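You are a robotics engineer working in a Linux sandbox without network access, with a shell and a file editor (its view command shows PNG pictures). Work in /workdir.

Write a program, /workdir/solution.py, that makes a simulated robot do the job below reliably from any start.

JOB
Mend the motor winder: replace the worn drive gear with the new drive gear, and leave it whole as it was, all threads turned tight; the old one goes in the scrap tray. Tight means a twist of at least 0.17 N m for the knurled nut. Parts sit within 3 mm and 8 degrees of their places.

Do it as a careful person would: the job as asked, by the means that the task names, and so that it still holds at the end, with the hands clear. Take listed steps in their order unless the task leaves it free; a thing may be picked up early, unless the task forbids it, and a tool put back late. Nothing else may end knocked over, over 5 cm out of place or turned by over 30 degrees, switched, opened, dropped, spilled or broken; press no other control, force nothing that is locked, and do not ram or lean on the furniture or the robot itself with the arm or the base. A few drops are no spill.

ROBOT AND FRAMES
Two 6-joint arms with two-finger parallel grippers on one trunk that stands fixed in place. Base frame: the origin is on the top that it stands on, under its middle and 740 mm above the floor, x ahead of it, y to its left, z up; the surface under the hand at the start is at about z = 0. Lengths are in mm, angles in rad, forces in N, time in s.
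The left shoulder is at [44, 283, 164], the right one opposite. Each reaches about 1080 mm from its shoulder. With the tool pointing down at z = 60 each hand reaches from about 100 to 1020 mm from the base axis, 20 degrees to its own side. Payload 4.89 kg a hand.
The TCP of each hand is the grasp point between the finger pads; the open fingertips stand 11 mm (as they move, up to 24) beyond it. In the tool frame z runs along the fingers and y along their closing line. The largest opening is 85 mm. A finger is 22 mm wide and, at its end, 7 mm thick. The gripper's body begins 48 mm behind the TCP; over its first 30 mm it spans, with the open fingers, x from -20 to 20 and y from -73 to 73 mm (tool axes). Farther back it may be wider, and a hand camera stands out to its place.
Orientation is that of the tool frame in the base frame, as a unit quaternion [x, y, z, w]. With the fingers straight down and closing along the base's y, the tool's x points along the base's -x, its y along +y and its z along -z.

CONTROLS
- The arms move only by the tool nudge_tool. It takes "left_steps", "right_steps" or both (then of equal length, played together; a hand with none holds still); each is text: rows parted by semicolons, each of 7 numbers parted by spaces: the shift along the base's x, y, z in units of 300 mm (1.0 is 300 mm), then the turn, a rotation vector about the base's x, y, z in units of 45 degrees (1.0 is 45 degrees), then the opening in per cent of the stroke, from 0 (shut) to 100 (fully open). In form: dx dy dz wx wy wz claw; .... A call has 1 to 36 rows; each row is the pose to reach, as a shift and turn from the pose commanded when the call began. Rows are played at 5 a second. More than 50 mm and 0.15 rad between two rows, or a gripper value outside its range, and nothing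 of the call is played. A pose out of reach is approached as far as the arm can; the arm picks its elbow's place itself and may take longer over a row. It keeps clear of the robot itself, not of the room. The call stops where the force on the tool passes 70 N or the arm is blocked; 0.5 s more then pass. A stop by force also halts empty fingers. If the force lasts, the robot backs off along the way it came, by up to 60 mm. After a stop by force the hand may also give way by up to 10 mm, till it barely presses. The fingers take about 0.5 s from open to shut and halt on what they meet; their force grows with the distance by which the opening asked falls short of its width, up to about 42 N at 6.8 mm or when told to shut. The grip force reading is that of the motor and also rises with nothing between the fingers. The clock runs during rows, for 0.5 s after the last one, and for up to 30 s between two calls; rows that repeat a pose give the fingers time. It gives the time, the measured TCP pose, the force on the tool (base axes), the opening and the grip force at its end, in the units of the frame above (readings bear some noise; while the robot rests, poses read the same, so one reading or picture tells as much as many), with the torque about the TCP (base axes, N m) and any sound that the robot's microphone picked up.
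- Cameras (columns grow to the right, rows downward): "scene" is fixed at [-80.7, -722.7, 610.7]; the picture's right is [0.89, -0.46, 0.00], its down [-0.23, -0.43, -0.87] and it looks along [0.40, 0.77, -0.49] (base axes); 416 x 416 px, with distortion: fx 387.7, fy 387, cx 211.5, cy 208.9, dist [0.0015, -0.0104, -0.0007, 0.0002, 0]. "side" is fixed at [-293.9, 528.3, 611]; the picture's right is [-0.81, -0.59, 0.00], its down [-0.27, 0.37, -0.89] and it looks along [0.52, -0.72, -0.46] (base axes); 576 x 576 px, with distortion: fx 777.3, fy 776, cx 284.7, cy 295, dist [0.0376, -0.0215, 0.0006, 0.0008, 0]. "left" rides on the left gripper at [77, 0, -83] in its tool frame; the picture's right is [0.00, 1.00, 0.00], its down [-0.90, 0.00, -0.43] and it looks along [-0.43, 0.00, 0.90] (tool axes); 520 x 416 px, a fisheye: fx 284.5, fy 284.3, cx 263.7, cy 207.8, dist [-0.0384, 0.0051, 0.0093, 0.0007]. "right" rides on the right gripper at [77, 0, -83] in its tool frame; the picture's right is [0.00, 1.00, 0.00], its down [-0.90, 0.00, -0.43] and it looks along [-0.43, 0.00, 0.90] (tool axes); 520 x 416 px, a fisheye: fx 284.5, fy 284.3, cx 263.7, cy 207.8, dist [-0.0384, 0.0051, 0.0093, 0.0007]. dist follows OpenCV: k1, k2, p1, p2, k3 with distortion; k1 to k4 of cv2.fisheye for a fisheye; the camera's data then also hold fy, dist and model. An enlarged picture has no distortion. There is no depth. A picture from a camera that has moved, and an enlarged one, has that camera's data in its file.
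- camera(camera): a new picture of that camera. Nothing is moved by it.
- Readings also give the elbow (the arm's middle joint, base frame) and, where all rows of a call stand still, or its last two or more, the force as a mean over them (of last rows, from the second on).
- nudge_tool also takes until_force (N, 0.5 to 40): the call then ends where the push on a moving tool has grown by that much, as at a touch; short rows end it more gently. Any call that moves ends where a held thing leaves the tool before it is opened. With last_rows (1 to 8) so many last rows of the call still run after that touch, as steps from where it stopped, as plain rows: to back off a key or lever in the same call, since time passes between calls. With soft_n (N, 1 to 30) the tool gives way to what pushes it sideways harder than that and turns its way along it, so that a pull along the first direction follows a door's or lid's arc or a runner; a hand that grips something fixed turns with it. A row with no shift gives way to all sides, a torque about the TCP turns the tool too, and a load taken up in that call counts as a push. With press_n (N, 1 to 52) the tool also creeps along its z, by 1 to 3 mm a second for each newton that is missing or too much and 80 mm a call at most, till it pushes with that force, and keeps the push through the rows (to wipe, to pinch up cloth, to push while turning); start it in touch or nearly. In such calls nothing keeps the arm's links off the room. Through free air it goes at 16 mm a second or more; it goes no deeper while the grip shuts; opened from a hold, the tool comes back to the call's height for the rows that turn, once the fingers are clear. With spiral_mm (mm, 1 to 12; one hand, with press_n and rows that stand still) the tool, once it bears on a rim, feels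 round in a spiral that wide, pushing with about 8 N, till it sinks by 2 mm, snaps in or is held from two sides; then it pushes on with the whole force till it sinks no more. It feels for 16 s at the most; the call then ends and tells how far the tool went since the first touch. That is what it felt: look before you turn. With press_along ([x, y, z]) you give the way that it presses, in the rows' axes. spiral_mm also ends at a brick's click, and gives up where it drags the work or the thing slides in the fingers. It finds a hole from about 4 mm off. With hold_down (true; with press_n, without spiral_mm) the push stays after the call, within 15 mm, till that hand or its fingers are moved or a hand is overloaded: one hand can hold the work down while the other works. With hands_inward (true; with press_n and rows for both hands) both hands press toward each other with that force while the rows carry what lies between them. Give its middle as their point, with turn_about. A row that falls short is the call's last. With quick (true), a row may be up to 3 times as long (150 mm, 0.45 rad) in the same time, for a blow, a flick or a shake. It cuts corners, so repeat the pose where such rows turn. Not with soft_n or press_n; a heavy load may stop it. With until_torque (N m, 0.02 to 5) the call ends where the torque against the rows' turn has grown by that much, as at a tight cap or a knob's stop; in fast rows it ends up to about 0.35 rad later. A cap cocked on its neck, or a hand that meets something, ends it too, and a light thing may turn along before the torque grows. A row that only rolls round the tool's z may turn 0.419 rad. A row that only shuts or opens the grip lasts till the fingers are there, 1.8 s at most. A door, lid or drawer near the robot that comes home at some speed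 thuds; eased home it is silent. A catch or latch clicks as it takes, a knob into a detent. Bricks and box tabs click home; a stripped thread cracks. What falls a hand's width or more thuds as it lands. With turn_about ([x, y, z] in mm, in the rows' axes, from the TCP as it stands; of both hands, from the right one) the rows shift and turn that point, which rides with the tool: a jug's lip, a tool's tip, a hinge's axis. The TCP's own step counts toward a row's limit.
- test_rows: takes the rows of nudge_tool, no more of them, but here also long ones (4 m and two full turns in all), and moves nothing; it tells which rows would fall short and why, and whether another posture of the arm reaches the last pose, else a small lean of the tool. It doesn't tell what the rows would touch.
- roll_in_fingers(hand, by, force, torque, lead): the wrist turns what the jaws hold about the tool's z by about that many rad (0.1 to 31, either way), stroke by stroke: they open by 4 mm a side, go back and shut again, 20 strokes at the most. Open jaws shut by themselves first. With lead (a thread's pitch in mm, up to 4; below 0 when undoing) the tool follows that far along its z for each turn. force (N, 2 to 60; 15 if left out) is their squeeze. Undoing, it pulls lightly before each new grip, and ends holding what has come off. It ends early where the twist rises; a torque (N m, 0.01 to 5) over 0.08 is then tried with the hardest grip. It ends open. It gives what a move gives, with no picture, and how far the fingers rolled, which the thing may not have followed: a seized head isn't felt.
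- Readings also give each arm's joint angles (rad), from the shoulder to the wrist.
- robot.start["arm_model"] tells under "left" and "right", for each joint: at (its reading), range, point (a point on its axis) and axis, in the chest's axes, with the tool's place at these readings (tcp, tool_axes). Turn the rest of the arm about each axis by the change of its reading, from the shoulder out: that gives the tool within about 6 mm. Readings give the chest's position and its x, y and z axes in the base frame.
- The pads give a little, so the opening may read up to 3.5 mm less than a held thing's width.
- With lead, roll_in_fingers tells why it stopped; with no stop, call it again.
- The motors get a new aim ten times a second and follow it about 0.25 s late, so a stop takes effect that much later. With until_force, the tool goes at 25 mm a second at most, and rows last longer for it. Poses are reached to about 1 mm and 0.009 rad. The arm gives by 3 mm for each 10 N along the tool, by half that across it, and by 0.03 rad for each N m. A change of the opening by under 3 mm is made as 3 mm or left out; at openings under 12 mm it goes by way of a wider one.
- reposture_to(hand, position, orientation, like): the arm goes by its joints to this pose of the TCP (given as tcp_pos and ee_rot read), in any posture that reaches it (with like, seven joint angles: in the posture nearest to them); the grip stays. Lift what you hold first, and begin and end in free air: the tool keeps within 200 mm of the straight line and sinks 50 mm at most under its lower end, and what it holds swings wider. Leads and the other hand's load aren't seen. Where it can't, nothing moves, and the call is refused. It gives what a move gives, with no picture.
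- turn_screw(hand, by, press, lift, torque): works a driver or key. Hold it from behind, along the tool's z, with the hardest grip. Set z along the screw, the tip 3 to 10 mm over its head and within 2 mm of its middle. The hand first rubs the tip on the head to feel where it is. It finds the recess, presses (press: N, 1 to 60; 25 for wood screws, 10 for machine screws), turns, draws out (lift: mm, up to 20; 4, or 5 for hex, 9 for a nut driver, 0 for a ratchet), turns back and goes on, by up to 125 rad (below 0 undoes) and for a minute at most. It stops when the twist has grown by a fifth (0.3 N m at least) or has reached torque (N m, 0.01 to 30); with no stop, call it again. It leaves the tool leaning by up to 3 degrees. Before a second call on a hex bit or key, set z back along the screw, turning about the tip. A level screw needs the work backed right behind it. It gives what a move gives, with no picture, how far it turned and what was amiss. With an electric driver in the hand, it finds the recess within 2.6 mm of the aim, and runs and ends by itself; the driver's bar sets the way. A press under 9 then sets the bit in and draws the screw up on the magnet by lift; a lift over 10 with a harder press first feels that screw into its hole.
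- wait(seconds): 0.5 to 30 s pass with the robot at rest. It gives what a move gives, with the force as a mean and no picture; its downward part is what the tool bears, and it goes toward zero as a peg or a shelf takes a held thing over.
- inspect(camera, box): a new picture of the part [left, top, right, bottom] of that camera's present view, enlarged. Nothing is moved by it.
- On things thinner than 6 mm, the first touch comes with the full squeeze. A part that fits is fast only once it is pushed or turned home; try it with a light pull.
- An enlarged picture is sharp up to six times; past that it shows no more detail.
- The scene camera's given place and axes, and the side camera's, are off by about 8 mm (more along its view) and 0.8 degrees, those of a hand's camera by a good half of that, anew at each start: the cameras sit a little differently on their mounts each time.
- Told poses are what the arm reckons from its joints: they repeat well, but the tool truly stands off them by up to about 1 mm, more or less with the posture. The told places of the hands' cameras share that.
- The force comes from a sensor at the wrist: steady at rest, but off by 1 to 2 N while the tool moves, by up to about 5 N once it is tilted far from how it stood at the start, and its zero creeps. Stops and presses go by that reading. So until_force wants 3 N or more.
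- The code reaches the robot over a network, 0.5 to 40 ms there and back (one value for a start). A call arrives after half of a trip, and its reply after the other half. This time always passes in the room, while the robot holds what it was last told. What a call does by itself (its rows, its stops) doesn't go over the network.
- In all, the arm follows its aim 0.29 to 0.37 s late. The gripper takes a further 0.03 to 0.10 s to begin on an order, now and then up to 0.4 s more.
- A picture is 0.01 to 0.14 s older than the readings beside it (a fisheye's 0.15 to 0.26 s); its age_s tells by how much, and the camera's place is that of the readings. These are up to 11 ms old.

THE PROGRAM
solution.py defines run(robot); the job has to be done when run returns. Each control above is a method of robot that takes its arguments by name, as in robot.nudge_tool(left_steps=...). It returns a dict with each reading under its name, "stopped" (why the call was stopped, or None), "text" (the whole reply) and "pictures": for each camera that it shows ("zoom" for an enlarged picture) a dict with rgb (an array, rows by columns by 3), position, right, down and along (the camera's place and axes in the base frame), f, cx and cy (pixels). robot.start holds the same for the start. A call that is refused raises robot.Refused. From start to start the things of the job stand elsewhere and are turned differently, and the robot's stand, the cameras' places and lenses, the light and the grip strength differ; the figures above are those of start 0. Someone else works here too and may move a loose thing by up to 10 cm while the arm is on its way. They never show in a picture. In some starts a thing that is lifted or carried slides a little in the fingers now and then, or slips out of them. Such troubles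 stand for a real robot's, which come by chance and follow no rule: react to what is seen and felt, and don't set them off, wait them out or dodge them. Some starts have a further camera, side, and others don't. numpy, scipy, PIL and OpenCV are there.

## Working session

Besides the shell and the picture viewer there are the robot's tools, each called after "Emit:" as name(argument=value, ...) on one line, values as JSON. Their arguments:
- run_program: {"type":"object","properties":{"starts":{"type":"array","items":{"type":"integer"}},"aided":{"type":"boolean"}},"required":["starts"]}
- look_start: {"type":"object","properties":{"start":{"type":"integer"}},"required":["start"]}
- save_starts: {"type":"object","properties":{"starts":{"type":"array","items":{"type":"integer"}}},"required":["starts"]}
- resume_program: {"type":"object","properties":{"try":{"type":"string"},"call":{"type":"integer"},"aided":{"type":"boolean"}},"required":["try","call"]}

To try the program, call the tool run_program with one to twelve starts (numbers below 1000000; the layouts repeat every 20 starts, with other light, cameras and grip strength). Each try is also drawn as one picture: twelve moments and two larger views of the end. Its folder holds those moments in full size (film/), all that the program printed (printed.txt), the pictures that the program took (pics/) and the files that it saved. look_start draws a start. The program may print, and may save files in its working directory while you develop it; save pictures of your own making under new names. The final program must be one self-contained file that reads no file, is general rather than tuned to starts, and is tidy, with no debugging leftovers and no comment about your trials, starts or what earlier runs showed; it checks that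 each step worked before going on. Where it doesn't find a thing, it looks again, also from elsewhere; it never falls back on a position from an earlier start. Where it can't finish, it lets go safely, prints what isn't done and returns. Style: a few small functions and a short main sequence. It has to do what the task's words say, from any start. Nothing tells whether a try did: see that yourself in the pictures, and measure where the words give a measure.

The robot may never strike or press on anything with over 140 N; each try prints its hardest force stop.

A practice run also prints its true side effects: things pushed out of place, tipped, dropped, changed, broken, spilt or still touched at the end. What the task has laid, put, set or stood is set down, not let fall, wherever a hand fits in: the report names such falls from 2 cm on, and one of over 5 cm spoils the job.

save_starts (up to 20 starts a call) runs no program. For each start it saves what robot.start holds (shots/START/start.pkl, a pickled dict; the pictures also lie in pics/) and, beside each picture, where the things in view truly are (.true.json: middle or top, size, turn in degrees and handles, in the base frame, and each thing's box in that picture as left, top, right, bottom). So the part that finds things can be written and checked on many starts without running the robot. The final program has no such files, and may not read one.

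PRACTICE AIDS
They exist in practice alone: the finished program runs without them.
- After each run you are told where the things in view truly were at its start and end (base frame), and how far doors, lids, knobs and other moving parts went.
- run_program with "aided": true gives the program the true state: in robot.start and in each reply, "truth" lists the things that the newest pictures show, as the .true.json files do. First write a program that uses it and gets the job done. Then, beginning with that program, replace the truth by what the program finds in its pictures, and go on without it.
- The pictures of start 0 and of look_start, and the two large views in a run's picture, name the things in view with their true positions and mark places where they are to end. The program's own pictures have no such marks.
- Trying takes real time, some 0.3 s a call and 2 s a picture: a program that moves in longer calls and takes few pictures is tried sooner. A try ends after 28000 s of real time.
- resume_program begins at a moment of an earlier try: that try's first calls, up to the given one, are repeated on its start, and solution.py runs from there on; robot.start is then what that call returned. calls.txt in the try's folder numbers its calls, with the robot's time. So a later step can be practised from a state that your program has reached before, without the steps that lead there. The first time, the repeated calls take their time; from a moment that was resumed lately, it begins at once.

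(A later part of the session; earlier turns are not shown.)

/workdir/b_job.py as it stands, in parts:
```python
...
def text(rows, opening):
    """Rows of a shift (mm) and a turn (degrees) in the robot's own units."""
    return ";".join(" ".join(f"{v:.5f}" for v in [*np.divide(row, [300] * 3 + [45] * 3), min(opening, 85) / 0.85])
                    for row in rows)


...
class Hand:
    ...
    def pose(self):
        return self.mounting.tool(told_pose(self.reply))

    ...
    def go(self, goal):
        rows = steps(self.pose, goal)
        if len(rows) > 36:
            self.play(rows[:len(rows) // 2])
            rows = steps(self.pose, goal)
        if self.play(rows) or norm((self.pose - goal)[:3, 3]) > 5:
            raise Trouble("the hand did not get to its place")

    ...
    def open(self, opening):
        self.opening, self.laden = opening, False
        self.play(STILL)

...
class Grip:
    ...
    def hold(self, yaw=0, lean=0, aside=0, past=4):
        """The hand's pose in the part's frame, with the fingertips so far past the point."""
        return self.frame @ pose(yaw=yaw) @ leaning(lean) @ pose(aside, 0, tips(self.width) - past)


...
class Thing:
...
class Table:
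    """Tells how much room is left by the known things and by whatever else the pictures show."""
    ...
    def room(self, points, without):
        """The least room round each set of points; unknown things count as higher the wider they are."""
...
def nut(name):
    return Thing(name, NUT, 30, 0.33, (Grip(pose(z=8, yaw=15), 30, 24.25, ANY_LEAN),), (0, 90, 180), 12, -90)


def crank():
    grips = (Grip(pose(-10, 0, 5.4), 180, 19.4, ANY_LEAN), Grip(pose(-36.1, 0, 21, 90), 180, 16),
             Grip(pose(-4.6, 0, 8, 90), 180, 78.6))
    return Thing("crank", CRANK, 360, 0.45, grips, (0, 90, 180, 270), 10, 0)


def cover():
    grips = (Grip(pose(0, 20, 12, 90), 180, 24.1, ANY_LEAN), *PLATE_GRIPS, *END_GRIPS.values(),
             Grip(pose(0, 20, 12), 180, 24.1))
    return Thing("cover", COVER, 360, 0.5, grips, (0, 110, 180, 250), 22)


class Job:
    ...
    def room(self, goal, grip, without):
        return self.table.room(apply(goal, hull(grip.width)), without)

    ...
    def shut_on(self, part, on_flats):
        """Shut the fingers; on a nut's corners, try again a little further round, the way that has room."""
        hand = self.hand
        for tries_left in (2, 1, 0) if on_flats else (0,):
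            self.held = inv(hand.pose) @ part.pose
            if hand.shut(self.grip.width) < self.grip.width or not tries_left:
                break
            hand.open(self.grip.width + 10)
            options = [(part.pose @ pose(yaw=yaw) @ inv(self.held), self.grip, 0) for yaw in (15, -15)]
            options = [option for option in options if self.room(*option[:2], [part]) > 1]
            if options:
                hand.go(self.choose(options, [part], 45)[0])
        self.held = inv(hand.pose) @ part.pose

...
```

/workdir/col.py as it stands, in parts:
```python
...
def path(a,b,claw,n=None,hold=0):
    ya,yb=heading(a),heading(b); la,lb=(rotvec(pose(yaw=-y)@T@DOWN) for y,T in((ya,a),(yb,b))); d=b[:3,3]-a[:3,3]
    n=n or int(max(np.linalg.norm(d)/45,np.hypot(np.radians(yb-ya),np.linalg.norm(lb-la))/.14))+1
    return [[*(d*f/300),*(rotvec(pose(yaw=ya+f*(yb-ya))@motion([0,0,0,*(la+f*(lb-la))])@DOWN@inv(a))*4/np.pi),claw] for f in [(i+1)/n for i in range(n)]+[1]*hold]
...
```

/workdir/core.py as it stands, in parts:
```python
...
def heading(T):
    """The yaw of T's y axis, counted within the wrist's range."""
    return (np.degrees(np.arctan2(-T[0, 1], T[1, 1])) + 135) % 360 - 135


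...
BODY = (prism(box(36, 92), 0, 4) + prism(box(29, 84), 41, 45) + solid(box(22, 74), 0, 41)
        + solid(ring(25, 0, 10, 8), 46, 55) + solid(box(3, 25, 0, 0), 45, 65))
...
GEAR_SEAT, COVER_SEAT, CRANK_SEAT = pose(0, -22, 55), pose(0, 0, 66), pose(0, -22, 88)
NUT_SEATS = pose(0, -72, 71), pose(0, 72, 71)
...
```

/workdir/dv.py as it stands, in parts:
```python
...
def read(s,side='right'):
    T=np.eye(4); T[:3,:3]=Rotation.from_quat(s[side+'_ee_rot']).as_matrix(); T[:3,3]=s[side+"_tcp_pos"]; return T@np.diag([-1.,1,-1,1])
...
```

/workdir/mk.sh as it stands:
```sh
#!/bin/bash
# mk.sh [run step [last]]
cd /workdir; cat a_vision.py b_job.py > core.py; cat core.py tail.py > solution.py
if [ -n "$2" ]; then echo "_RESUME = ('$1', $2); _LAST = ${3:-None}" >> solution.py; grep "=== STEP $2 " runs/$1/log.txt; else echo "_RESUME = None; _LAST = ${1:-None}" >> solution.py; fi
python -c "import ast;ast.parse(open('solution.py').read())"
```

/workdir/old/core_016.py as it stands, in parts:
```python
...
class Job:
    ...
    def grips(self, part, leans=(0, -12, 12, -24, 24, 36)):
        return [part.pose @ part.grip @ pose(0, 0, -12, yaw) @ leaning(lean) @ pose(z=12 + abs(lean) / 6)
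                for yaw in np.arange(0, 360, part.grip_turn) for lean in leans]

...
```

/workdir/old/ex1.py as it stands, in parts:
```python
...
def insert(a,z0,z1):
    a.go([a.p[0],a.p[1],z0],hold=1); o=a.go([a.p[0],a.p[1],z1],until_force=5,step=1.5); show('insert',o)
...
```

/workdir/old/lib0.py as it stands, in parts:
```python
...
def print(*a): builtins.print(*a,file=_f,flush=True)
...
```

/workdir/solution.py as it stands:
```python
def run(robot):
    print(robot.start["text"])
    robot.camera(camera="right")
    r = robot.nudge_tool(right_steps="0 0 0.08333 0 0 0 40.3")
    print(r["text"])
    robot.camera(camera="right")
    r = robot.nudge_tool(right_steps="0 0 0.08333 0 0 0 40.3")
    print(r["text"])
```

```bash
cd /workdir && sed -n 200,420p a_vision.py
```

```text
    def tool(self):
        return self.mounting.tool(self.told)

    @property
    def eye(self):
        return self.tool @ self.mounting.camera

    def project(self, points):
        p = apply(inv(self.eye), points)
        return self.f * p[..., :2] / p[..., 2:] + self.centre

    def sample(self, points):
        """The colours at a sheet of points; not a number outside the picture."""
        uv = self.project(points).astype(np.float32)
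        return cv2.remap(self.image, uv, None, cv2.INTER_LINEAR, borderValue=(np.nan,) * 3)

    def scale(self, point):
        """Pixels to a millimetre at that point."""
        return self.f / apply(inv(self.eye), point)[..., 2]

    def contrast(self, points):
        """How fast the colour changes, per millimetre, at a sheet of points."""
        smooth = cv2.GaussianBlur(np.log(self.image + 25), (0, 0), 0.7)
        slope = cv2.dilate(norm(np.dstack(np.gradient(smooth, axis=(0, 1))), axis=2), np.ones((2, 2)))
        uv = self.project(points).astype(np.float32)
        return cv2.remap(slope, uv, None, cv2.INTER_LINEAR, borderValue=np.nan) * self.scale(points)

    def normals(self, shape):
        d = self.project(shape.points + 0.1 * shape.marks[:, 1]) - self.project(shape.points)
        return np.c_[d[:, 1], -d[:, 0]] / norm(d, axis=1)[:, None]

    def open_to(self, points, solids):
        """Which of the points no solid hides."""
        free, rays = np.ones(len(points), bool), self.eye[:3, 3] - points
        for planes in solids:
            rate = rays @ planes[:, :3].T + 1e-9
            t = -(points @ planes[:, :3].T + planes[:, 3] + 0.25) / rate
            free &= np.where(rate < 0, t, 0).max(1, initial=0) >= np.where(rate > 0, t, 1).min(1, initial=1)
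        return free

    def outlines(self, shape, solids):
        """Indices of the marks that stand out as edges from here and that no solid hides."""
        rays = self.eye[:3, 3] - shape.points
        slant = abs(np.einsum("ijk,ik->ij", shape.marks[:, 1:], rays)) / norm(rays, axis=1)[:, None]
        chosen = np.flatnonzero((slant < [0.9, 0.13]).all(1))
        return chosen[self.open_to(shape.points[chosen], solids)]

    def field(self, blur):
        """Edge direction at each pixel as a double angle, about 1 long near a clear edge."""
        blur = round(max(blur, 1.0) * 2) / 2
        if blur not in self.fields:
            smooth = cv2.GaussianBlur(np.log(self.image + 25), (0, 0), blur / 2)
            gy, gx = np.gradient(smooth * blur, axis=(0, 1))
            tensor = np.dstack([(gx * gx - gy * gy).sum(2), 2 * (gx * gy).sum(2), (gx * gx + gy * gy).sum(2)])
            tensor = cv2.GaussianBlur(tensor, (0, 0), blur / 2)
            self.fields[blur] = tensor[..., :2] / (tensor[..., 2:] + 0.005)
        return self.fields[blur]

    def match(self, shape, shifts, blur, most=120):
        """How well the shape's edges lie on the picture's after each of the shifts (blur in mm)."""
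        seen = self.outlines(shape, shape.solids)
        shape = shape[seen[::len(seen) // most + 1]]
        n = self.normals(shape)
        eye = self.eye
        x, y, z = np.float32(shifts @ eye[:3, :3]).T[..., None] + np.float32(apply(inv(eye), shape.points)).T[:, None]
        u, v = (np.float32(self.f) * w / z + np.float32(c) for w, c in zip((x, y), self.centre))
        found = cv2.remap(self.field(blur * self.scale(shape.middle)), u, v, cv2.INTER_LINEAR)
        wanted = np.float32(np.c_[n[:, 0] ** 2 - n[:, 1] ** 2, 2 * n.prod(1)])
        return found.reshape(len(shifts), -1) @ wanted.ravel() / len(n)

    def edges(self, shape, reach):
        """Indices of the points in sight, the edge pixels within reach of them, normals and weights."""
        seen = self.outlines(shape, shape.solids + self.in_front.solids)
        seen = seen[(abs(self.project(shape.points[seen]) - 260) < 254).all(1)]
        if not len(seen):
            return seen, np.zeros((0, 2)), np.zeros((0, 2)), np.zeros(0)
        uv, n = self.project(shape.points[seen]), self.normals(shape[seen])
        steps = np.arange(-reach - 2, reach + 3)
        across = (uv[:, None] + steps[:, None] * n[:, None]).astype(np.float32)
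        profile = cv2.remap(self.image, across, None, cv2.INTER_LINEAR, borderMode=cv2.BORDER_REPLICATE)
        slope = norm(profile[:, 2:] - profile[:, :-2], axis=2) / 2
        before, peak, after = slope[:, :-2], slope[:, 1:-1], slope[:, 2:]
        merit = np.sqrt(peak) * (peak >= before) * (peak >= after) * np.exp(-(steps[2:-2] / (reach + 0.7)) ** 2)
        best = np.arange(len(seen)), merit.argmax(1)
        bend = np.minimum(before + after - 2 * peak, -1e-6)[best]
        offset = steps[2:-2][best[1]] + np.clip((before - after)[best] / (2 * bend), -0.5, 0.5)
        weight = np.clip((peak[best] - 2 * self.grain) / (3 + 3 * self.grain), 0, 1) * (merit[best] > 0)
        return seen, uv + offset[:, None] * n, n, weight

    def misses(self, points, edges):
        seen, found, n, weight = edges
        return weight * ((self.project(points[seen]) - found) * n).sum(1)

    def hits(self, shape):
        """The marks in sight, their pixels, and from 0 to 1 whether the picture has an edge at each."""
        seen, found, n, weight = self.edges(shape, 2)
        off = ((self.project(shape.points[seen]) - found) * n).sum(1)
        return shape.marks[seen], found, np.minimum(6 * weight, 1) * np.exp(-(off / 1.2) ** 2)

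    def explained(self, shape):
        """How much of the picture's edges the shape accounts for, less its edges that are missing."""
        _, pixels, hits = self.hits(shape)
        canvas = np.zeros(self.image.shape[:2], np.float32)
        canvas[tuple(pixels.round().astype(int).T[::-1])] = hits
        return cv2.dilate(canvas, np.ones((5, 5))).sum() / 5 - (1 - hits).sum()


def robust(misses, reach):
    """Residuals under which stray edges count for little."""
    return np.sign(misses) * np.sqrt(np.log1p((misses * 4 / reach) ** 2))


def moved(T, shape, v):
    """A shape's pose T shifted by v[:3] and turned by v[3:] (rad) about the shape's middle."""
    middle = apply(T, shape.middle)
    return pose(*middle) @ motion(v) @ pose(*-middle) @ T


def refine(views, shape, start, slack, reaches=(4, 3, 2, 2)):
    """Fit a shape's pose to the pictures; slack tells how far it may move along and about the base's axes."""
    def misses(v):
        points = apply(moved(start, shape, v * slack), shape.points)
        return np.concatenate([view.misses(points, e) for view, e in zip(views, edges)])

    v = np.zeros(6)
    for reach in reaches:
        edges = [view.edges(shape.at(moved(start, shape, v * slack)), reach) for view in views]
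        v = least_squares(lambda v: np.r_[robust(misses(v), reach), 1.5 * v], v, max_nfev=8).x
    return moved(start, shape, v * slack)


def best_fit(views, shape, poses, shifts, blur, most=120):
    scores = np.array([sum(view.match(shape.at(T), shifts, blur, most) for view in views) for T in poses])
    i, j = np.unravel_index(scores.argmax(), scores.shape)
    return pose(*shifts[j]) @ poses[i]


STANDING = np.array([3, 3, 0.02, 1e-4, 1e-4, 0.1])
FREE = np.array([3, 3, 3, 0.03, 0.03, 0.1])


def agreement(views, shape):
    """The share of the shape's edges that the pictures show, among those that run in the worst direction."""
    marks, _, hits = (np.concatenate(column) for column in zip(*(view.hits(shape) for view in views)))
    run = marks[:, 1, :2]
    return eigvalsh(run.T * hits @ run, run.T @ run + 2 * np.eye(2))[0]


def coarseness(shape):
    """The step and blur of a first search for the shape."""
    return np.clip(shape.size / 7, 2, 3.5)


def search(views, shape, start, symmetry, span):
    """Rough poses of a shape, turned about the vertical and shifted within the span, the likeliest first."""
    step = coarseness(shape)
    turns = np.arange(0, np.radians(symmetry), step / shape.size)
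    poses = [moved(start, shape, [0, 0, 0, 0, 0, turn]) for turn in turns]
    shifts = grid(step, *np.divide(span, [1, 1, 2])) * [1, 1, 2]
    scores = np.array([sum(view.match(shape.at(T), shifts, step, 80) for view in views) for T in poses])
    while scores.max() > 0:
        i, j = np.unravel_index(scores.argmax(), scores.shape)
        scores[np.ix_(np.cos(turns - turns[i]) > -0.5, norm(shifts - shifts[j], axis=1) < 15)] = 0
        yield pose(*shifts[j]) @ poses[i]


def settle(views, shape, T, blur):
    """Climb from a rough pose to a better one, however the thing may be tilted."""
    radii = norm(np.cross((shape.points - shape.middle)[:, None], np.eye(3)), axis=2).max(0)
    for _ in range(6):
        turns = [moved(T, shape, [0, 0, 0, *T[:3, :3] @ v]) for v in grid(1, 1, 1, 1) * 0.8 * blur / radii]
        T, before = best_fit(views, shape, turns, 0.6 * blur * grid(1, 2, 2, 2), blur), T
        if np.allclose(T, before):
            break
    return T


def track(views, shape, guess, slack, span):
    """A thing's pose within the span and a few degrees of the guess, with its agreement."""
    turns = [moved(guess, shape, [0, 0, 0, 0, 0, turn]) for turn in np.arange(-5, 6) * 0.6 / shape.size]
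    T = refine(views, shape, best_fit(views, shape, turns, grid(0.5, span, span), 0.5, 300), slack, (6, 4, 3, 2))
    return agreement(views, shape.at(T)), T


def squared(view, gear):
    """The gear's pose turned by whole teeth till its axes lie along the square on its top."""
    sheet = grid(0.125, 6, 6).reshape(97, 97, 3)
    gy, gx = np.gradient(np.nan_to_num(view.sample(apply(gear, sheet + [0, 0, 42.7]))), axis=(0, 1))
    slope = (gx + 1j * gy)[abs(norm(sheet, axis=2) - 4.6) < 1.2]
    turn = np.degrees(np.angle((slope ** 4 / (abs(slope) ** 2.5 + 1e-6)).sum())) / 4
    return gear @ pose(yaw=round(turn / 11.25) * 11.25)


def calibrate(views, rough):
    """Set the views' mounting so that they agree on the winder, and return the winder's pose."""
    mounting, told = views[0].mounting, views[0].mounting.camera
    edges = []
    for view in views:
        turns = [rough @ pose(yaw=a) for a in np.arange(-4.5, 5, 1.5)]
        apparent = best_fit([view], WINDER, turns, grid(2, 26, 26), 2, 200)
        apparent = best_fit([view], WINDER, [apparent], grid(2, 16, 16, 24), 1.5, 200)
        edges.append(view.edges(WINDER.at(refine([view], WINDER, apparent, 3 * FREE, (8, 6, 4, 3, 2))), 2))

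    def assume(v):
        mounting.camera = told @ motion([*8 * v[:3], *0.02 * v[3:6]])
        mounting.tilt = motion([0, 0, 0, *0.005 * v[6:8], 0])
        return rough @ pose(*20 * v[8:10], 0, 10 * v[10])

    def misses(v):
        points = apply(assume(v), WINDER.points)
        return np.concatenate([view.misses(points, e) for view, e in zip(views, edges)])

    v = least_squares(lambda v: np.r_[misses(v), v], np.zeros(11), loss="soft_l1").x
    for reach in (4, 3, 2, 2):
        winder = WINDER.at(assume(v))
        edges = [view.edges(winder, reach) for view in views]
        v = least_squares(lambda v: np.r_[robust(misses(v), reach), v], v, max_nfev=10).x
    return assume(v)
```

```bash
cd /workdir && python3 - <<'EOF'
s=open('b_job.py').read()
old=s[s.index("            options = [(part.pose @ pose(yaw=yaw) @ inv(self.held), self.grip, 0)"):s.index("        self.held = inv(hand.pose) @ part.pose\n\n    def take")]
new='''            turned = [part.pose @ pose(yaw=yaw) @ inv(self.held) for yaw in (15, -15)]
            roomy = [T for T in turned if self.room(T, self.grip, [part]) > 3]
            hand.go(min(roomy, key=lambda T: abs(heading(T) - 45), default=hand.pose))
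'''
s=s.replace(old,new)
open('b_job.py','w').write(s)
EOF
./mk.sh && cp core.py solution.py && diff old/final_v1.py solution.py; python3 - <<'EOF'
import sys; sys.path.insert(0,'/workdir')
import numpy as np
from core import *
# room of the hand round the parked nut of start 207, and at a seat
job=Job.__new__(Job)
W=pose(202,-40,0,0)
winder=Thing("winder",BODY,360,.45); winder.pose=W
c=cover(); c.pose=W@COVER_SEAT; n1=nut('a'); n1.pose=W@NUT_SEATS[0]; n2=nut('b'); n2.pose=pose(248,-156,0,84-15)
k=crank(); k.pose=pose(289,-117,0,-150)
t=Table.__new__(Table); t.things=[winder,c,n1,n2,k]; t.free=np.full((461,331),99.); job.table=t
g=n2.grips[0]
for y in (-30,-15,0,15,30): 
    T=n2.pose@pose(yaw=y)@g.hold(); print(round(heading(T)), job.room(T,g,[n2]).round(1))
k.pose=W@CRANK_SEAT@pose(x=300)
print([job.room(n1.pose@pose(yaw=y)@g.hold(),g,[n1]).round(1) for y in range(-120,200,30)])
n1.pose=W@NUT_SEATS[1]
print([job.room(n1.pose@pose(yaw=y)@g.hold(),g,[n1]).round(1) for y in range(-120,200,30)])
EOF
```

```text
544c544
<             self.go(self.pose @ pose(z=25))
---
>             self.play(steps(self.pose, self.pose @ pose(z=25)))
853a854,856
>     def room(self, goal, grip, without):
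>         return self.table.room(apply(goal, hull(grip.width)), without)
> 
858c861
<             room = self.table.room(apply(goal, hull(grip.width)), without)
---
>             room = self.room(goal, grip, without)
879c882
<         """Shut the fingers; on a nut's corners, try again a little further round."""
---
>         """Shut the fingers; on a nut's corners, try again a little further round, the way that has room."""
881,884c884,886
<         self.held = inv(hand.pose) @ part.pose
<         further = part.pose @ pose(yaw=15 * np.sign(45 - heading(hand.pose))) @ inv(part.pose)
<         for _ in range(2 * on_flats):
<             if hand.shut(self.grip.width) < self.grip.width:
---
>         for tries_left in (2, 1, 0) if on_flats else (0,):
>             self.held = inv(hand.pose) @ part.pose
>             if hand.shut(self.grip.width) < self.grip.width or not tries_left:
887,889c889,891
<             hand.go(further @ hand.pose)
<         else:
<             hand.shut(self.grip.width)
---
>             turned = [part.pose @ pose(yaw=yaw) @ inv(self.held) for yaw in (15, -15)]
>             roomy = [T for T in turned if self.room(T, self.grip, [part]) > 3]
>             hand.go(min(roomy, key=lambda T: abs(heading(T) - 45), default=hand.pose))
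54 -1.0
69 1.4
84 6.0
99 1.7
114 -4.0
[np.float64(4.3), np.float64(4.3), np.float64(4.3), np.float64(4.3), np.float64(4.3), np.float64(4.3), np.float64(4.3), np.float64(4.3), np.float64(4.3), np.float64(4.3), np.float64(4.3)]
[np.float64(4.3), np.float64(4.3), np.float64(4.3), np.float64(4.3), np.float64(4.3), np.float64(4.3), np.float64(4.3), np.float64(4.3), np.float64(4.3), np.float64(4.3), np.float64(4.3)]
```

Emit:
run_program(starts=[212,213,214,215,216,217,218,219,220,221,222,227])

```text
start 212: the program ran to its end; ended at 792 s after 507 calls; force stops 0; side effects: none; picture: runs/034_start212/film.png
truly, at the start (base frame, mm): double gear middle [202.0, -30.0, 56.0], turned -90.0 degrees; new drive gear middle [79.0, -72.0, 22.0], turned -157.0 degrees; winder cover middle [202.0, -40.0, 76.0], turned -90.0 degrees; winder crank middle [197.0, -62.0, 104.0], turned 180.0 degrees; knurled nut middle [202.0, 32.0, 77.0], turned -90.0 degrees; knurled nut middle [202.0, -112.0, 77.0], turned -90.0 degrees; worn drive gear middle [202.0, -62.0, 77.0], turned -90.0 degrees; scrap tray top [143.0, 125.0, 4.0], turned -68.0 degrees; winder leaflet middle [468.0, -45.0, 133.0], turned -95.0 degrees; clamp bar middle [407.0, -365.0, 16.0], turned 0.0 degrees; clamp bar middle [357.0, -365.0, 16.0], turned 0.0 degrees; wing rib middle [242.0, -328.0, 18.0], turned -90.0 degrees; root rib middle [242.0, -355.0, 18.0], turned -90.0 degrees; wing rib middle [242.0, -382.0, 18.0], turned -90.0 degrees; root rib middle [242.0, -409.0, 18.0], turned -90.0 degrees; wing rib middle [242.0, -436.0, 18.0], turned -90.0 degrees
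truly, at the end (base frame, mm): double gear middle [202.0, -30.0, 56.0], turned -90.0 degrees; new drive gear middle [202.0, -62.0, 77.0], turned -90.0 degrees; winder cover middle [202.0, -39.0, 75.0], turned -90.0 degrees; winder crank middle [198.0, -62.0, 104.0], turned -180.0 degrees; knurled nut middle [202.0, 32.0, 77.0], turned 173.0 degrees; knurled nut middle [202.0, -112.0, 77.0], turned 118.0 degrees; worn drive gear middle [143.0, 125.0, 26.0], turned -91.0 degrees; scrap tray top [143.0, 125.0, 4.0], turned -68.0 degrees; winder leaflet middle [468.0, -45.0, 133.0], turned -95.0 degrees; scrap tray middle [143.0, 125.0, 15.0], turned -68.0 degrees
truly, parts that move: winding hook turns from 0 (shut) to 360 (open) degrees: 0 at the start, 0 to 0 on the way, 0 at the end
Trying again: the new gear is not where it should be.
The winder is mended and the worn gear is in the scrap tray.

start 213: the program ran to its end; ended at 761 s after 454 calls; force stops 0; side effects: none; picture: runs/034_start213/film.png
truly, at the start (base frame, mm): double gear middle [252.0, 70.0, 56.0], turned -90.0 degrees; new drive gear middle [355.0, 223.0, 22.0], turned -169.0 degrees; winder cover middle [252.0, 60.0, 76.0], turned -90.0 degrees; winder crank middle [247.0, 38.0, 104.0], turned 180.0 degrees; knurled nut middle [252.0, 132.0, 77.0], turned -90.0 degrees; knurled nut middle [252.0, -12.0, 77.0], turned -90.0 degrees; worn drive gear middle [252.0, 38.0, 77.0], turned -90.0 degrees; scrap tray top [154.0, 146.0, 4.0], turned -102.0 degrees; winder leaflet middle [537.0, 68.0, 133.0], turned -89.0 degrees; wing rib middle [292.0, -228.0, 18.0], turned -90.0 degrees; clamp bar middle [407.0, -265.0, 16.0], turned 0.0 degrees; clamp bar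 middle [457.0, -265.0, 16.0], turned 0.0 degrees; root rib middle [292.0, -255.0, 18.0], turned -90.0 degrees
truly, at the end (base frame, mm): double gear middle [252.0, 70.0, 56.0], turned -90.0 degrees; new drive gear middle [252.0, 38.0, 77.0], turned -180.0 degrees; winder cover middle [253.0, 60.0, 75.0], turned -90.0 degrees; winder crank middle [248.0, 38.0, 104.0], turned -180.0 degrees; knurled nut middle [252.0, 132.0, 77.0], turned 177.0 degrees; knurled nut middle [252.0, -12.0, 77.0], turned 141.0 degrees; worn drive gear middle [153.0, 146.0, 26.0], turned -90.0 degrees; scrap tray top [154.0, 146.0, 4.0], turned -102.0 degrees; winder leaflet middle [537.0, 68.0, 133.0], turned -89.0 degrees; scrap tray middle [154.0, 146.0, 15.0], turned -102.0 degrees
truly, parts that move: winding hook turns from 0 (shut) to 360 (open) degrees: 0 at the start, 0 to 0 on the way, 0 at the end
The winder is mended and the worn gear is in the scrap tray.

start 214: the program ran to its end; ended at 750 s after 463 calls; force stops 0; side effects: none; picture: runs/034_start214/film.png
truly, at the start (base frame, mm): double gear middle [202.0, -30.0, 56.0], turned -90.0 degrees; new drive gear middle [302.0, 54.0, 22.0], turned 56.0 degrees; winder cover middle [202.0, -40.0, 76.0], turned -90.0 degrees; winder crank middle [197.0, -62.0, 104.0], turned 180.0 degrees; knurled nut middle [202.0, 32.0, 77.0], turned -90.0 degrees; knurled nut middle [202.0, -112.0, 77.0], turned -90.0 degrees; worn drive gear middle [202.0, -62.0, 77.0], turned -90.0 degrees; scrap tray top [254.0, 181.0, 4.0], turned -69.0 degrees; winder leaflet middle [477.0, -29.0, 133.0], turned -96.0 degrees; clamp bar middle [407.0, -365.0, 16.0], turned 0.0 degrees; clamp bar middle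 [357.0, -365.0, 16.0], turned 0.0 degrees; scrap tray middle [254.0, 181.0, 15.0], turned -69.0 degrees; wing rib middle [242.0, -328.0, 18.0], turned -90.0 degrees; root rib middle [242.0, -355.0, 18.0], turned -90.0 degrees; wing rib middle [242.0, -382.0, 18.0], turned -90.0 degrees; root rib middle [242.0, -409.0, 18.0], turned -90.0 degrees
truly, at the end (base frame, mm): double gear middle [202.0, -30.0, 56.0], turned -90.0 degrees; new drive gear middle [202.0, -62.0, 77.0], turned 90.0 degrees; winder cover middle [202.0, -40.0, 75.0], turned -90.0 degrees; winder crank middle [198.0, -62.0, 104.0], turned -180.0 degrees; knurled nut middle [202.0, 32.0, 77.0], turned 178.0 degrees; knurled nut middle [202.0, -112.0, 77.0], turned 145.0 degrees; worn drive gear middle [254.0, 181.0, 26.0], turned -90.0 degrees; scrap tray top [254.0, 181.0, 4.0], turned -69.0 degrees; winder leaflet middle [477.0, -29.0, 133.0], turned -96.0 degrees; scrap tray middle [254.0, 181.0, 15.0], turned -69.0 degrees
truly, parts that move: winding hook turns from 0 (shut) to 360 (open) degrees: 0 at the start, 0 to 0 on the way, 0 at the end
The winder is mended and the worn gear is in the scrap tray.

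start 215: the program ran to its end; ended at 723 s after 461 calls; force stops 0; side effects: none; picture: runs/034_start215/film.png
truly, at the start (base frame, mm): double gear middle [252.0, -30.0, 56.0], turned -90.0 degrees; new drive gear middle [334.0, -229.0, 22.0], turned 173.0 degrees; winder cover middle [252.0, -40.0, 76.0], turned -90.0 degrees; winder crank middle [247.0, -62.0, 104.0], turned 180.0 degrees; knurled nut middle [252.0, 32.0, 77.0], turned -90.0 degrees; knurled nut middle [252.0, -112.0, 77.0], turned -90.0 degrees; worn drive gear middle [252.0, -62.0, 77.0], turned -90.0 degrees; scrap tray top [290.0, 119.0, 4.0], turned -7.0 degrees; winder leaflet middle [497.0, 19.0, 133.0], turned -95.0 degrees; clamp bar middle [457.0, -365.0, 16.0], turned 0.0 degrees; clamp bar middle [407.0, -365.0, 16.0], turned 0.0 degrees; scrap tray middle [290.0, 119.0, 15.0], turned -7.0 degrees
truly, at the end (base frame, mm): double gear middle [252.0, -30.0, 56.0], turned -90.0 degrees; new drive gear middle [252.0, -62.0, 77.0], turned 180.0 degrees; winder cover middle [252.0, -40.0, 75.0], turned -90.0 degrees; winder crank middle [247.0, -62.0, 104.0], turned 180.0 degrees; knurled nut middle [252.0, 32.0, 77.0], turned 119.0 degrees; knurled nut middle [252.0, -112.0, 77.0], turned 149.0 degrees; worn drive gear middle [289.0, 119.0, 26.0], turned -89.0 degrees; scrap tray top [290.0, 119.0, 4.0], turned -7.0 degrees; winding hook middle [252.0, 2.0, 38.0], turned to 0.0 degrees (shut 0.0, open 360.0); winder leaflet middle [497.0, 19.0, 133.0], turned -95.0 degrees; scrap tray middle [290.0, 119.0, 15.0], turned -7.0 degrees
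truly, parts that move: winding hook turns from 0 (shut) to 360 (open) degrees: 0 at the start, 0 to 0 on the way, 0 at the end
The winder is mended and the worn gear is in the scrap tray.

start 216: the program ran to its end; ended at 711 s after 462 calls; force stops 0; side effects: none; picture: runs/034_start216/film.png
truly, at the start (base frame, mm): double gear middle [202.0, -30.0, 56.0], turned -90.0 degrees; new drive gear middle [107.0, -25.0, 22.0], turned 79.0 degrees; winder cover middle [202.0, -40.0, 76.0], turned -90.0 degrees; winder crank middle [197.0, -62.0, 104.0], turned 180.0 degrees; knurled nut middle [202.0, 32.0, 77.0], turned -90.0 degrees; knurled nut middle [202.0, -112.0, 77.0], turned -90.0 degrees; worn drive gear middle [202.0, -62.0, 77.0], turned -90.0 degrees; scrap tray top [160.0, 123.0, 4.0], turned -93.0 degrees; clamp bar middle [407.0, -365.0, 16.0], turned 0.0 degrees; winder leaflet middle [485.0, 13.0, 133.0], turned -92.0 degrees; clamp bar middle [357.0, -365.0, 16.0], turned 0.0 degrees; wing leaflet middle [561.0, -680.0, 143.0], turned -90.0 degrees; wing rib middle [242.0, -328.0, 18.0], turned -90.0 degrees; root rib middle [242.0, -355.0, 18.0], turned -90.0 degrees
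truly, at the end (base frame, mm): double gear middle [202.0, -30.0, 56.0], turned -90.0 degrees; new drive gear middle [202.0, -62.0, 77.0], turned 0.0 degrees; winder cover middle [202.0, -40.0, 75.0], turned -90.0 degrees; winder crank middle [197.0, -62.0, 104.0], turned -180.0 degrees; knurled nut middle [202.0, 32.0, 77.0], turned -123.0 degrees; knurled nut middle [202.0, -112.0, 77.0], turned 145.0 degrees; worn drive gear middle [159.0, 124.0, 26.0], turned -90.0 degrees; scrap tray top [160.0, 123.0, 4.0], turned -93.0 degrees; winder leaflet middle [485.0, 13.0, 133.0], turned -92.0 degrees; scrap tray middle [160.0, 123.0, 15.0], turned -93.0 degrees
truly, parts that move: winding hook turns from 0 (shut) to 360 (open) degrees: 0 at the start, 0 to 0 on the way, 0 at the end
The winder is mended and the worn gear is in the scrap tray.

start 217: the program ran to its end; ended at 777 s after 495 calls; force stops 0; side effects: none; picture: runs/034_start217/film.png
truly, at the start (base frame, mm): double gear middle [202.0, -30.0, 56.0], turned -90.0 degrees; new drive gear middle [118.0, -240.0, 22.0], turned 73.0 degrees; winder cover middle [202.0, -40.0, 76.0], turned -90.0 degrees; winder crank middle [197.0, -62.0, 104.0], turned 180.0 degrees; knurled nut middle [202.0, 32.0, 77.0], turned -90.0 degrees; knurled nut middle [202.0, -112.0, 77.0], turned -90.0 degrees; worn drive gear middle [202.0, -62.0, 77.0], turned -90.0 degrees; scrap tray top [167.0, 181.0, 4.0], turned -105.0 degrees; winder leaflet middle [537.0, -99.0, 133.0], turned -91.0 degrees; clamp bar middle [407.0, -365.0, 16.0], turned 0.0 degrees; clamp bar middle [357.0, -365.0, 16.0], turned 0.0 degrees
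truly, at the end (base frame, mm): double gear middle [202.0, -30.0, 56.0], turned -90.0 degrees; new drive gear middle [202.0, -62.0, 77.0], turned 90.0 degrees; winder cover middle [202.0, -40.0, 75.0], turned -90.0 degrees; winder crank middle [198.0, -62.0, 104.0], turned -180.0 degrees; knurled nut middle [202.0, 32.0, 77.0], turned 174.0 degrees; knurled nut middle [202.0, -112.0, 77.0], turned 144.0 degrees; worn drive gear middle [166.0, 181.0, 26.0], turned -45.0 degrees; scrap tray top [167.0, 181.0, 4.0], turned -105.0 degrees; winder leaflet middle [537.0, -99.0, 133.0], turned -91.0 degrees; scrap tray middle [167.0, 181.0, 15.0], turned -105.0 degrees
truly, parts that move: winding hook turns from 0 (shut) to 360 (open) degrees: 0 at the start, 0 to 0 on the way, 0 at the end
The winder is mended and the worn gear is in the scrap tray.

start 218: the program ran to its end; ended at 837 s after 499 calls; force stops 0; side effects: none; picture: runs/034_start218/film.png
truly, at the start (base frame, mm): double gear middle [252.0, 120.0, 56.0], turned -90.0 degrees; new drive gear middle [115.0, 149.0, 22.0], turned -73.0 degrees; winder cover middle [252.0, 110.0, 76.0], turned -90.0 degrees; winder crank middle [247.0, 88.0, 104.0], turned 180.0 degrees; knurled nut middle [252.0, 182.0, 77.0], turned -90.0 degrees; knurled nut middle [252.0, 38.0, 77.0], turned -90.0 degrees; worn drive gear middle [252.0, 88.0, 77.0], turned -90.0 degrees; scrap tray top [224.0, 267.0, 4.0], turned -85.0 degrees; winder leaflet middle [499.0, 164.0, 133.0], turned -80.0 degrees; wing rib middle [292.0, -178.0, 18.0], turned -90.0 degrees; clamp bar middle [407.0, -215.0, 16.0], turned 0.0 degrees; root rib middle [292.0, -205.0, 18.0], turned -90.0 degrees; clamp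 bar middle [457.0, -215.0, 16.0], turned 0.0 degrees; scrap tray middle [224.0, 267.0, 15.0], turned -85.0 degrees; wing rib middle [292.0, -232.0, 18.0], turned -90.0 degrees; root rib middle [292.0, -259.0, 18.0], turned -90.0 degrees
truly, at the end (base frame, mm): double gear middle [252.0, 120.0, 56.0], turned -90.0 degrees; new drive gear middle [252.0, 88.0, 77.0], turned -90.0 degrees; winder cover middle [252.0, 110.0, 75.0], turned -90.0 degrees; winder crank middle [248.0, 88.0, 104.0], turned 180.0 degrees; knurled nut middle [252.0, 182.0, 77.0], turned 145.0 degrees; knurled nut middle [252.0, 38.0, 77.0], turned 177.0 degrees; worn drive gear middle [224.0, 268.0, 26.0], turned -135.0 degrees; scrap tray top [224.0, 267.0, 4.0], turned -85.0 degrees; winder leaflet middle [499.0, 164.0, 133.0], turned -80.0 degrees; wing rib middle [292.0, -178.0, 18.0], turned -90.0 degrees; root rib middle [292.0, -205.0, 18.0], turned -90.0 degrees
truly, parts that move: winding hook turns from 0 (shut) to 360 (open) degrees: 0 at the start, 0 to 0 on the way, 0 at the end
Trying again: the part slipped out of the fingers.
The winder is mended and the worn gear is in the scrap tray.

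start 219: the program ran to its end; ended at 724 s after 471 calls; force stops 0; side effects: none; picture: runs/034_start219/film.png
truly, at the start (base frame, mm): double gear middle [252.0, 20.0, 56.0], turned -90.0 degrees; new drive gear middle [233.0, 174.0, 22.0], turned -91.0 degrees; winder cover middle [252.0, 10.0, 76.0], turned -90.0 degrees; winder crank middle [247.0, -12.0, 104.0], turned 180.0 degrees; knurled nut middle [252.0, 82.0, 77.0], turned -90.0 degrees; knurled nut middle [252.0, -62.0, 77.0], turned -90.0 degrees; worn drive gear middle [252.0, -12.0, 77.0], turned -90.0 degrees; scrap tray top [355.0, -121.0, 4.0], turned -21.0 degrees; clamp bar middle [457.0, -315.0, 16.0], turned 0.0 degrees; winder leaflet middle [564.0, 76.0, 133.0], turned -90.0 degrees; clamp bar middle [407.0, -315.0, 16.0], turned 0.0 degrees; wing leaflet middle [611.0, -630.0, 143.0], turned -90.0 degrees; trailing edge strip middle [509.0, -610.0, 16.0], turned -90.0 degrees; top stringer middle [479.0, -610.0, 16.0], turned -90.0 degrees
truly, at the end (base frame, mm): double gear middle [252.0, 20.0, 56.0], turned -90.0 degrees; new drive gear middle [252.0, -12.0, 77.0], turned -90.0 degrees; winder cover middle [252.0, 11.0, 75.0], turned -90.0 degrees; winder crank middle [247.0, -12.0, 104.0], turned 180.0 degrees; knurled nut middle [252.0, 82.0, 77.0], turned 140.0 degrees; knurled nut middle [252.0, -62.0, 77.0], turned 118.0 degrees; worn drive gear middle [356.0, -121.0, 26.0], turned -90.0 degrees; scrap tray top [355.0, -122.0, 4.0], turned -21.0 degrees; scrap tray middle [355.0, -122.0, 15.0], turned -21.0 degrees; winder leaflet middle [564.0, 76.0, 133.0], turned -90.0 degrees
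truly, parts that move: winding hook turns from 0 (shut) to 360 (open) degrees: 0 at the start, 0 to 0 on the way, 0 at the end
The winder is mended and the worn gear is in the scrap tray.

start 220: the program ran to its end; ended at 758 s after 473 calls; force stops 0; side effects: none; picture: runs/034_start220/film.png
truly, at the start (base frame, mm): double gear middle [202.0, -30.0, 56.0], turned -90.0 degrees; new drive gear middle [255.0, -190.0, 22.0], turned -25.0 degrees; winder cover middle [202.0, -40.0, 76.0], turned -90.0 degrees; winder crank middle [197.0, -62.0, 104.0], turned 180.0 degrees; knurled nut middle [202.0, 32.0, 77.0], turned -90.0 degrees; knurled nut middle [202.0, -112.0, 77.0], turned -90.0 degrees; worn drive gear middle [202.0, -62.0, 77.0], turned -90.0 degrees; scrap tray top [325.0, 65.0, 4.0], turned 82.0 degrees; winder leaflet middle [553.0, -70.0, 133.0], turned -90.0 degrees; clamp bar middle [407.0, -365.0, 16.0], turned 0.0 degrees; clamp bar middle [357.0, -365.0, 16.0], turned 0.0 degrees; wing rib middle [242.0, -328.0, 18.0], turned -90.0 degrees; root rib middle [242.0, -355.0, 18.0], turned -90.0 degrees; scrap tray middle [325.0, 65.0, 15.0], turned 82.0 degrees; wing rib middle [242.0, -382.0, 18.0], turned -90.0 degrees; root rib middle [242.0, -409.0, 18.0], turned -90.0 degrees
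truly, at the end (base frame, mm): double gear middle [202.0, -30.0, 56.0], turned -90.0 degrees; new drive gear middle [202.0, -62.0, 77.0], turned 0.0 degrees; winder cover middle [202.0, -39.0, 75.0], turned -90.0 degrees; winder crank middle [197.0, -62.0, 104.0], turned -180.0 degrees; knurled nut middle [202.0, 32.0, 77.0], turned 174.0 degrees; knurled nut middle [202.0, -112.0, 77.0], turned 120.0 degrees; worn drive gear middle [325.0, 65.0, 26.0], turned -97.0 degrees; scrap tray top [325.0, 65.0, 4.0], turned 82.0 degrees; winding hook middle [202.0, 2.0, 38.0], turned to 0.0 degrees (shut 0.0, open 360.0); scrap tray middle [325.0, 65.0, 15.0], turned 82.0 degrees; winder leaflet middle [553.0, -70.0, 133.0], turned -90.0 degrees
truly, parts that move: winding hook turns from 0 (shut) to 360 (open) degrees: 0 at the start, 0 to 0 on the way, 0 at the end
The winder is mended and the worn gear is in the scrap tray.

start 221: the program ran to its end; ended at 753 s after 470 calls; force stops 0; side effects: none; picture: runs/034_start221/film.png
truly, at the start (base frame, mm): double gear middle [202.0, -30.0, 56.0], turned -90.0 degrees; new drive gear middle [231.0, -249.0, 22.0], turned 123.0 degrees; winder cover middle [202.0, -40.0, 76.0], turned -90.0 degrees; winder crank middle [197.0, -62.0, 104.0], turned 180.0 degrees; knurled nut middle [202.0, 32.0, 77.0], turned -90.0 degrees; knurled nut middle [202.0, -112.0, 77.0], turned -90.0 degrees; worn drive gear middle [202.0, -62.0, 77.0], turned -90.0 degrees; scrap tray top [125.0, 157.0, 4.0], turned -69.0 degrees; winder leaflet middle [465.0, 26.0, 133.0], turned -94.0 degrees; clamp bar middle [407.0, -365.0, 16.0], turned 0.0 degrees; clamp bar middle [357.0, -365.0, 16.0], turned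 0.0 degrees; wing rib middle [242.0, -328.0, 18.0], turned -90.0 degrees; root rib middle [242.0, -355.0, 18.0], turned -90.0 degrees; wing rib middle [242.0, -382.0, 18.0], turned -90.0 degrees
truly, at the end (base frame, mm): double gear middle [202.0, -30.0, 56.0], turned -90.0 degrees; new drive gear middle [202.0, -62.0, 77.0], turned 90.0 degrees; winder cover middle [202.0, -39.0, 75.0], turned -90.0 degrees; winder crank middle [198.0, -62.0, 104.0], turned 180.0 degrees; knurled nut middle [202.0, 32.0, 77.0], turned 117.0 degrees; knurled nut middle [202.0, -112.0, 77.0], turned 146.0 degrees; worn drive gear middle [125.0, 158.0, 26.0], turned -45.0 degrees; scrap tray top [125.0, 157.0, 4.0], turned -69.0 degrees; winding hook middle [202.0, 2.0, 38.0], turned to 0.0 degrees (shut 0.0, open 360.0); winder leaflet middle [465.0, 26.0, 133.0], turned -94.0 degrees; scrap tray middle [125.0, 157.0, 15.0], turned -69.0 degrees
truly, parts that move: winding hook turns from 0 (shut) to 360 (open) degrees: 0 at the start, 0 to 0 on the way, 0 at the end
The winder is mended and the worn gear is in the scrap tray.

start 222: the program ran to its end; ended at 763 s after 471 calls; force stops 0; side effects: none; picture: runs/034_start222/film.png
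truly, at the start (base frame, mm): double gear middle [252.0, 70.0, 56.0], turned -90.0 degrees; new drive gear middle [240.0, -112.0, 22.0], turned 83.0 degrees; winder cover middle [252.0, 60.0, 76.0], turned -90.0 degrees; winder crank middle [247.0, 38.0, 104.0], turned 180.0 degrees; knurled nut middle [252.0, 132.0, 77.0], turned -90.0 degrees; knurled nut middle [252.0, -12.0, 77.0], turned -90.0 degrees; worn drive gear middle [252.0, 38.0, 77.0], turned -90.0 degrees; scrap tray top [192.0, 254.0, 4.0], turned -75.0 degrees; winder leaflet middle [528.0, 97.0, 133.0], turned -83.0 degrees; clamp bar middle [457.0, -265.0, 16.0], turned 0.0 degrees; clamp bar middle [407.0, -265.0, 16.0], turned 0.0 degrees; wing rib middle [292.0, -228.0, 18.0], turned -90.0 degrees; root rib middle [292.0, -255.0, 18.0], turned -90.0 degrees
truly, at the end (base frame, mm): double gear middle [252.0, 70.0, 56.0], turned -90.0 degrees; new drive gear middle [252.0, 38.0, 77.0], turned 90.0 degrees; winder cover middle [252.0, 60.0, 75.0], turned -90.0 degrees; winder crank middle [248.0, 38.0, 104.0], turned -180.0 degrees; knurled nut middle [252.0, 132.0, 77.0], turned 123.0 degrees; knurled nut middle [252.0, -12.0, 77.0], turned -128.0 degrees; worn drive gear middle [194.0, 253.0, 26.0], turned 0.0 degrees; scrap tray top [192.0, 254.0, 4.0], turned -75.0 degrees; winder leaflet middle [528.0, 97.0, 133.0], turned -83.0 degrees
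truly, parts that move: winding hook turns from 0 (shut) to 360 (open) degrees: 0 at the start, 0 to 0 on the way, 0 at the end
The winder is mended and the worn gear is in the scrap tray.

start 227: the program ran to its end; ended at 838 s after 532 calls; force stops 0; side effects: none; picture: runs/034_start227/film.png
truly, at the start (base frame, mm): double gear middle [202.0, -30.0, 56.0], turned -90.0 degrees; new drive gear middle [266.0, -208.0, 22.0], turned -35.0 degrees; winder cover middle [202.0, -40.0, 76.0], turned -90.0 degrees; winder crank middle [197.0, -62.0, 104.0], turned 180.0 degrees; knurled nut middle [202.0, 32.0, 77.0], turned -90.0 degrees; knurled nut middle [202.0, -112.0, 77.0], turned -90.0 degrees; worn drive gear middle [202.0, -62.0, 77.0], turned -90.0 degrees; scrap tray top [251.0, 132.0, 4.0], turned -106.0 degrees; clamp bar middle [407.0, -365.0, 16.0], turned 0.0 degrees; clamp bar middle [357.0, -365.0, 16.0], turned 0.0 degrees; winder leaflet middle [427.0, 55.0, 133.0], turned -90.0 degrees
truly, at the end (base frame, mm): double gear middle [202.0, -30.0, 56.0], turned -90.0 degrees; new drive gear middle [202.0, -62.0, 77.0], turned 0.0 degrees; winder cover middle [202.0, -40.0, 75.0], turned -91.0 degrees; winder crank middle [198.0, -62.0, 104.0], turned 180.0 degrees; knurled nut middle [202.0, 32.0, 77.0], turned 52.0 degrees; knurled nut middle [202.0, -112.0, 77.0], turned 178.0 degrees; worn drive gear middle [251.0, 132.0, 26.0], turned -89.0 degrees; scrap tray top [251.0, 132.0, 4.0], turned -106.0 degrees; winder leaflet middle [427.0, 55.0, 133.0], turned -90.0 degrees; scrap tray middle [251.0, 132.0, 15.0], turned -106.0 degrees
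truly, parts that move: winding hook turns from 0 (shut) to 360 (open) degrees: 0 at the start, 0 to 0 on the way, 0 at the end
Trying again: the hand met something on its way down.
The winder is mended and the worn gear is in the scrap tray.
```

View /workdir/runs/034_start227/film.png

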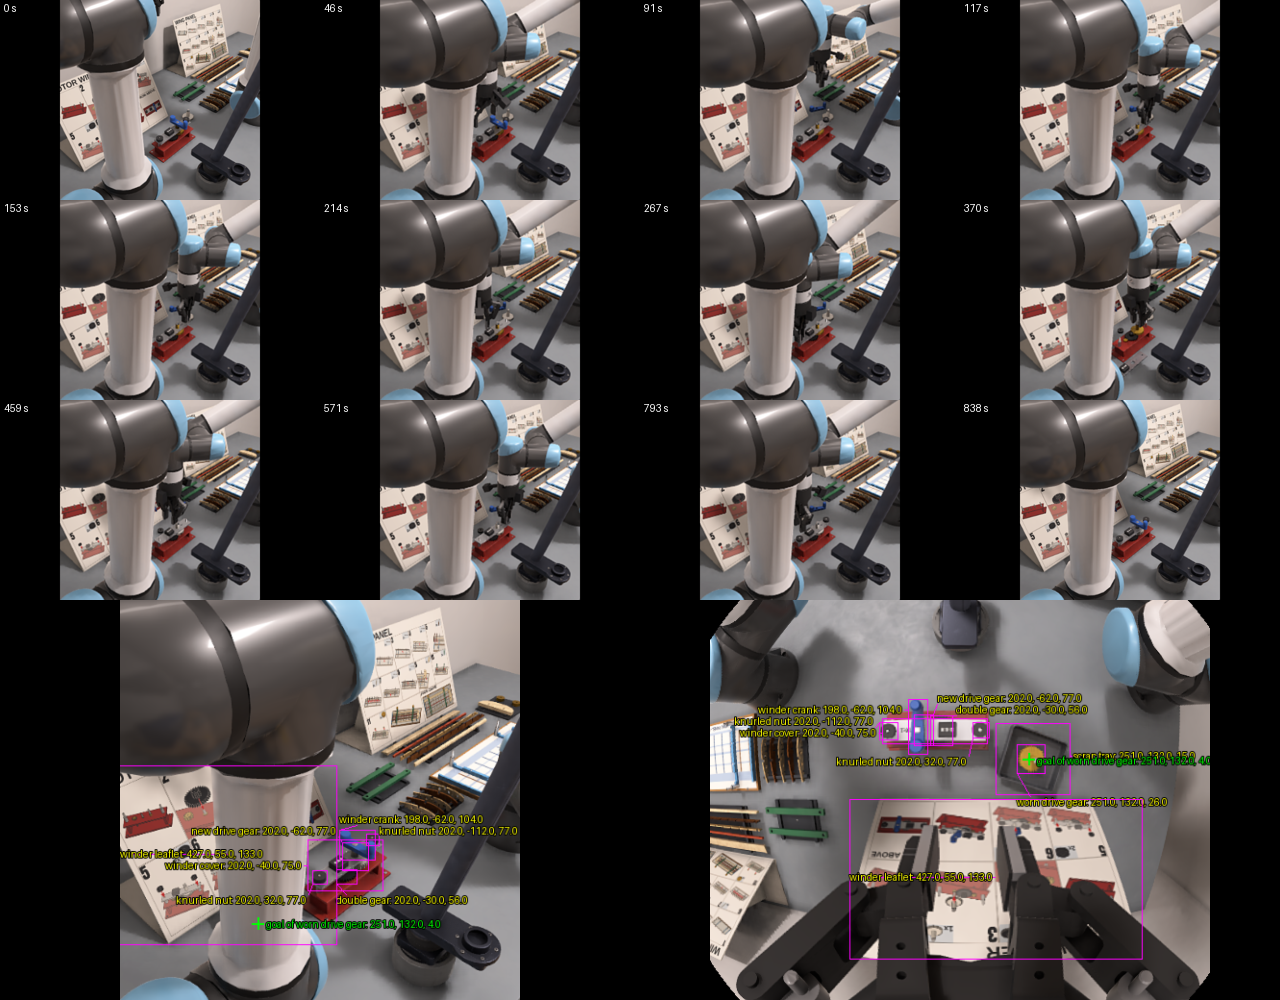

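```bash
cd /workdir && cp solution.py old/final_v2.py && python3 - <<'EOF'
import json,glob,os
from PIL import Image, ImageDraw
fs=sorted(glob.glob('runs/034_start227/pics/*_zoom.png'))
print(len(fs))
sel=fs[8:]
W=Image.new('RGB',(160*12,160*((len(sel)+11)//12)))
for i,f in enumerate(sel):
    m=Image.open(f).resize((160,160)); ImageDraw.Draw(m).text((2,2),os.path.basename(f)[:3],fill=(255,255,0)); W.paste(m,(160*(i%12),160*(i//12)))
W.save('tmp_227.png')
EOF
```

```text
56
```

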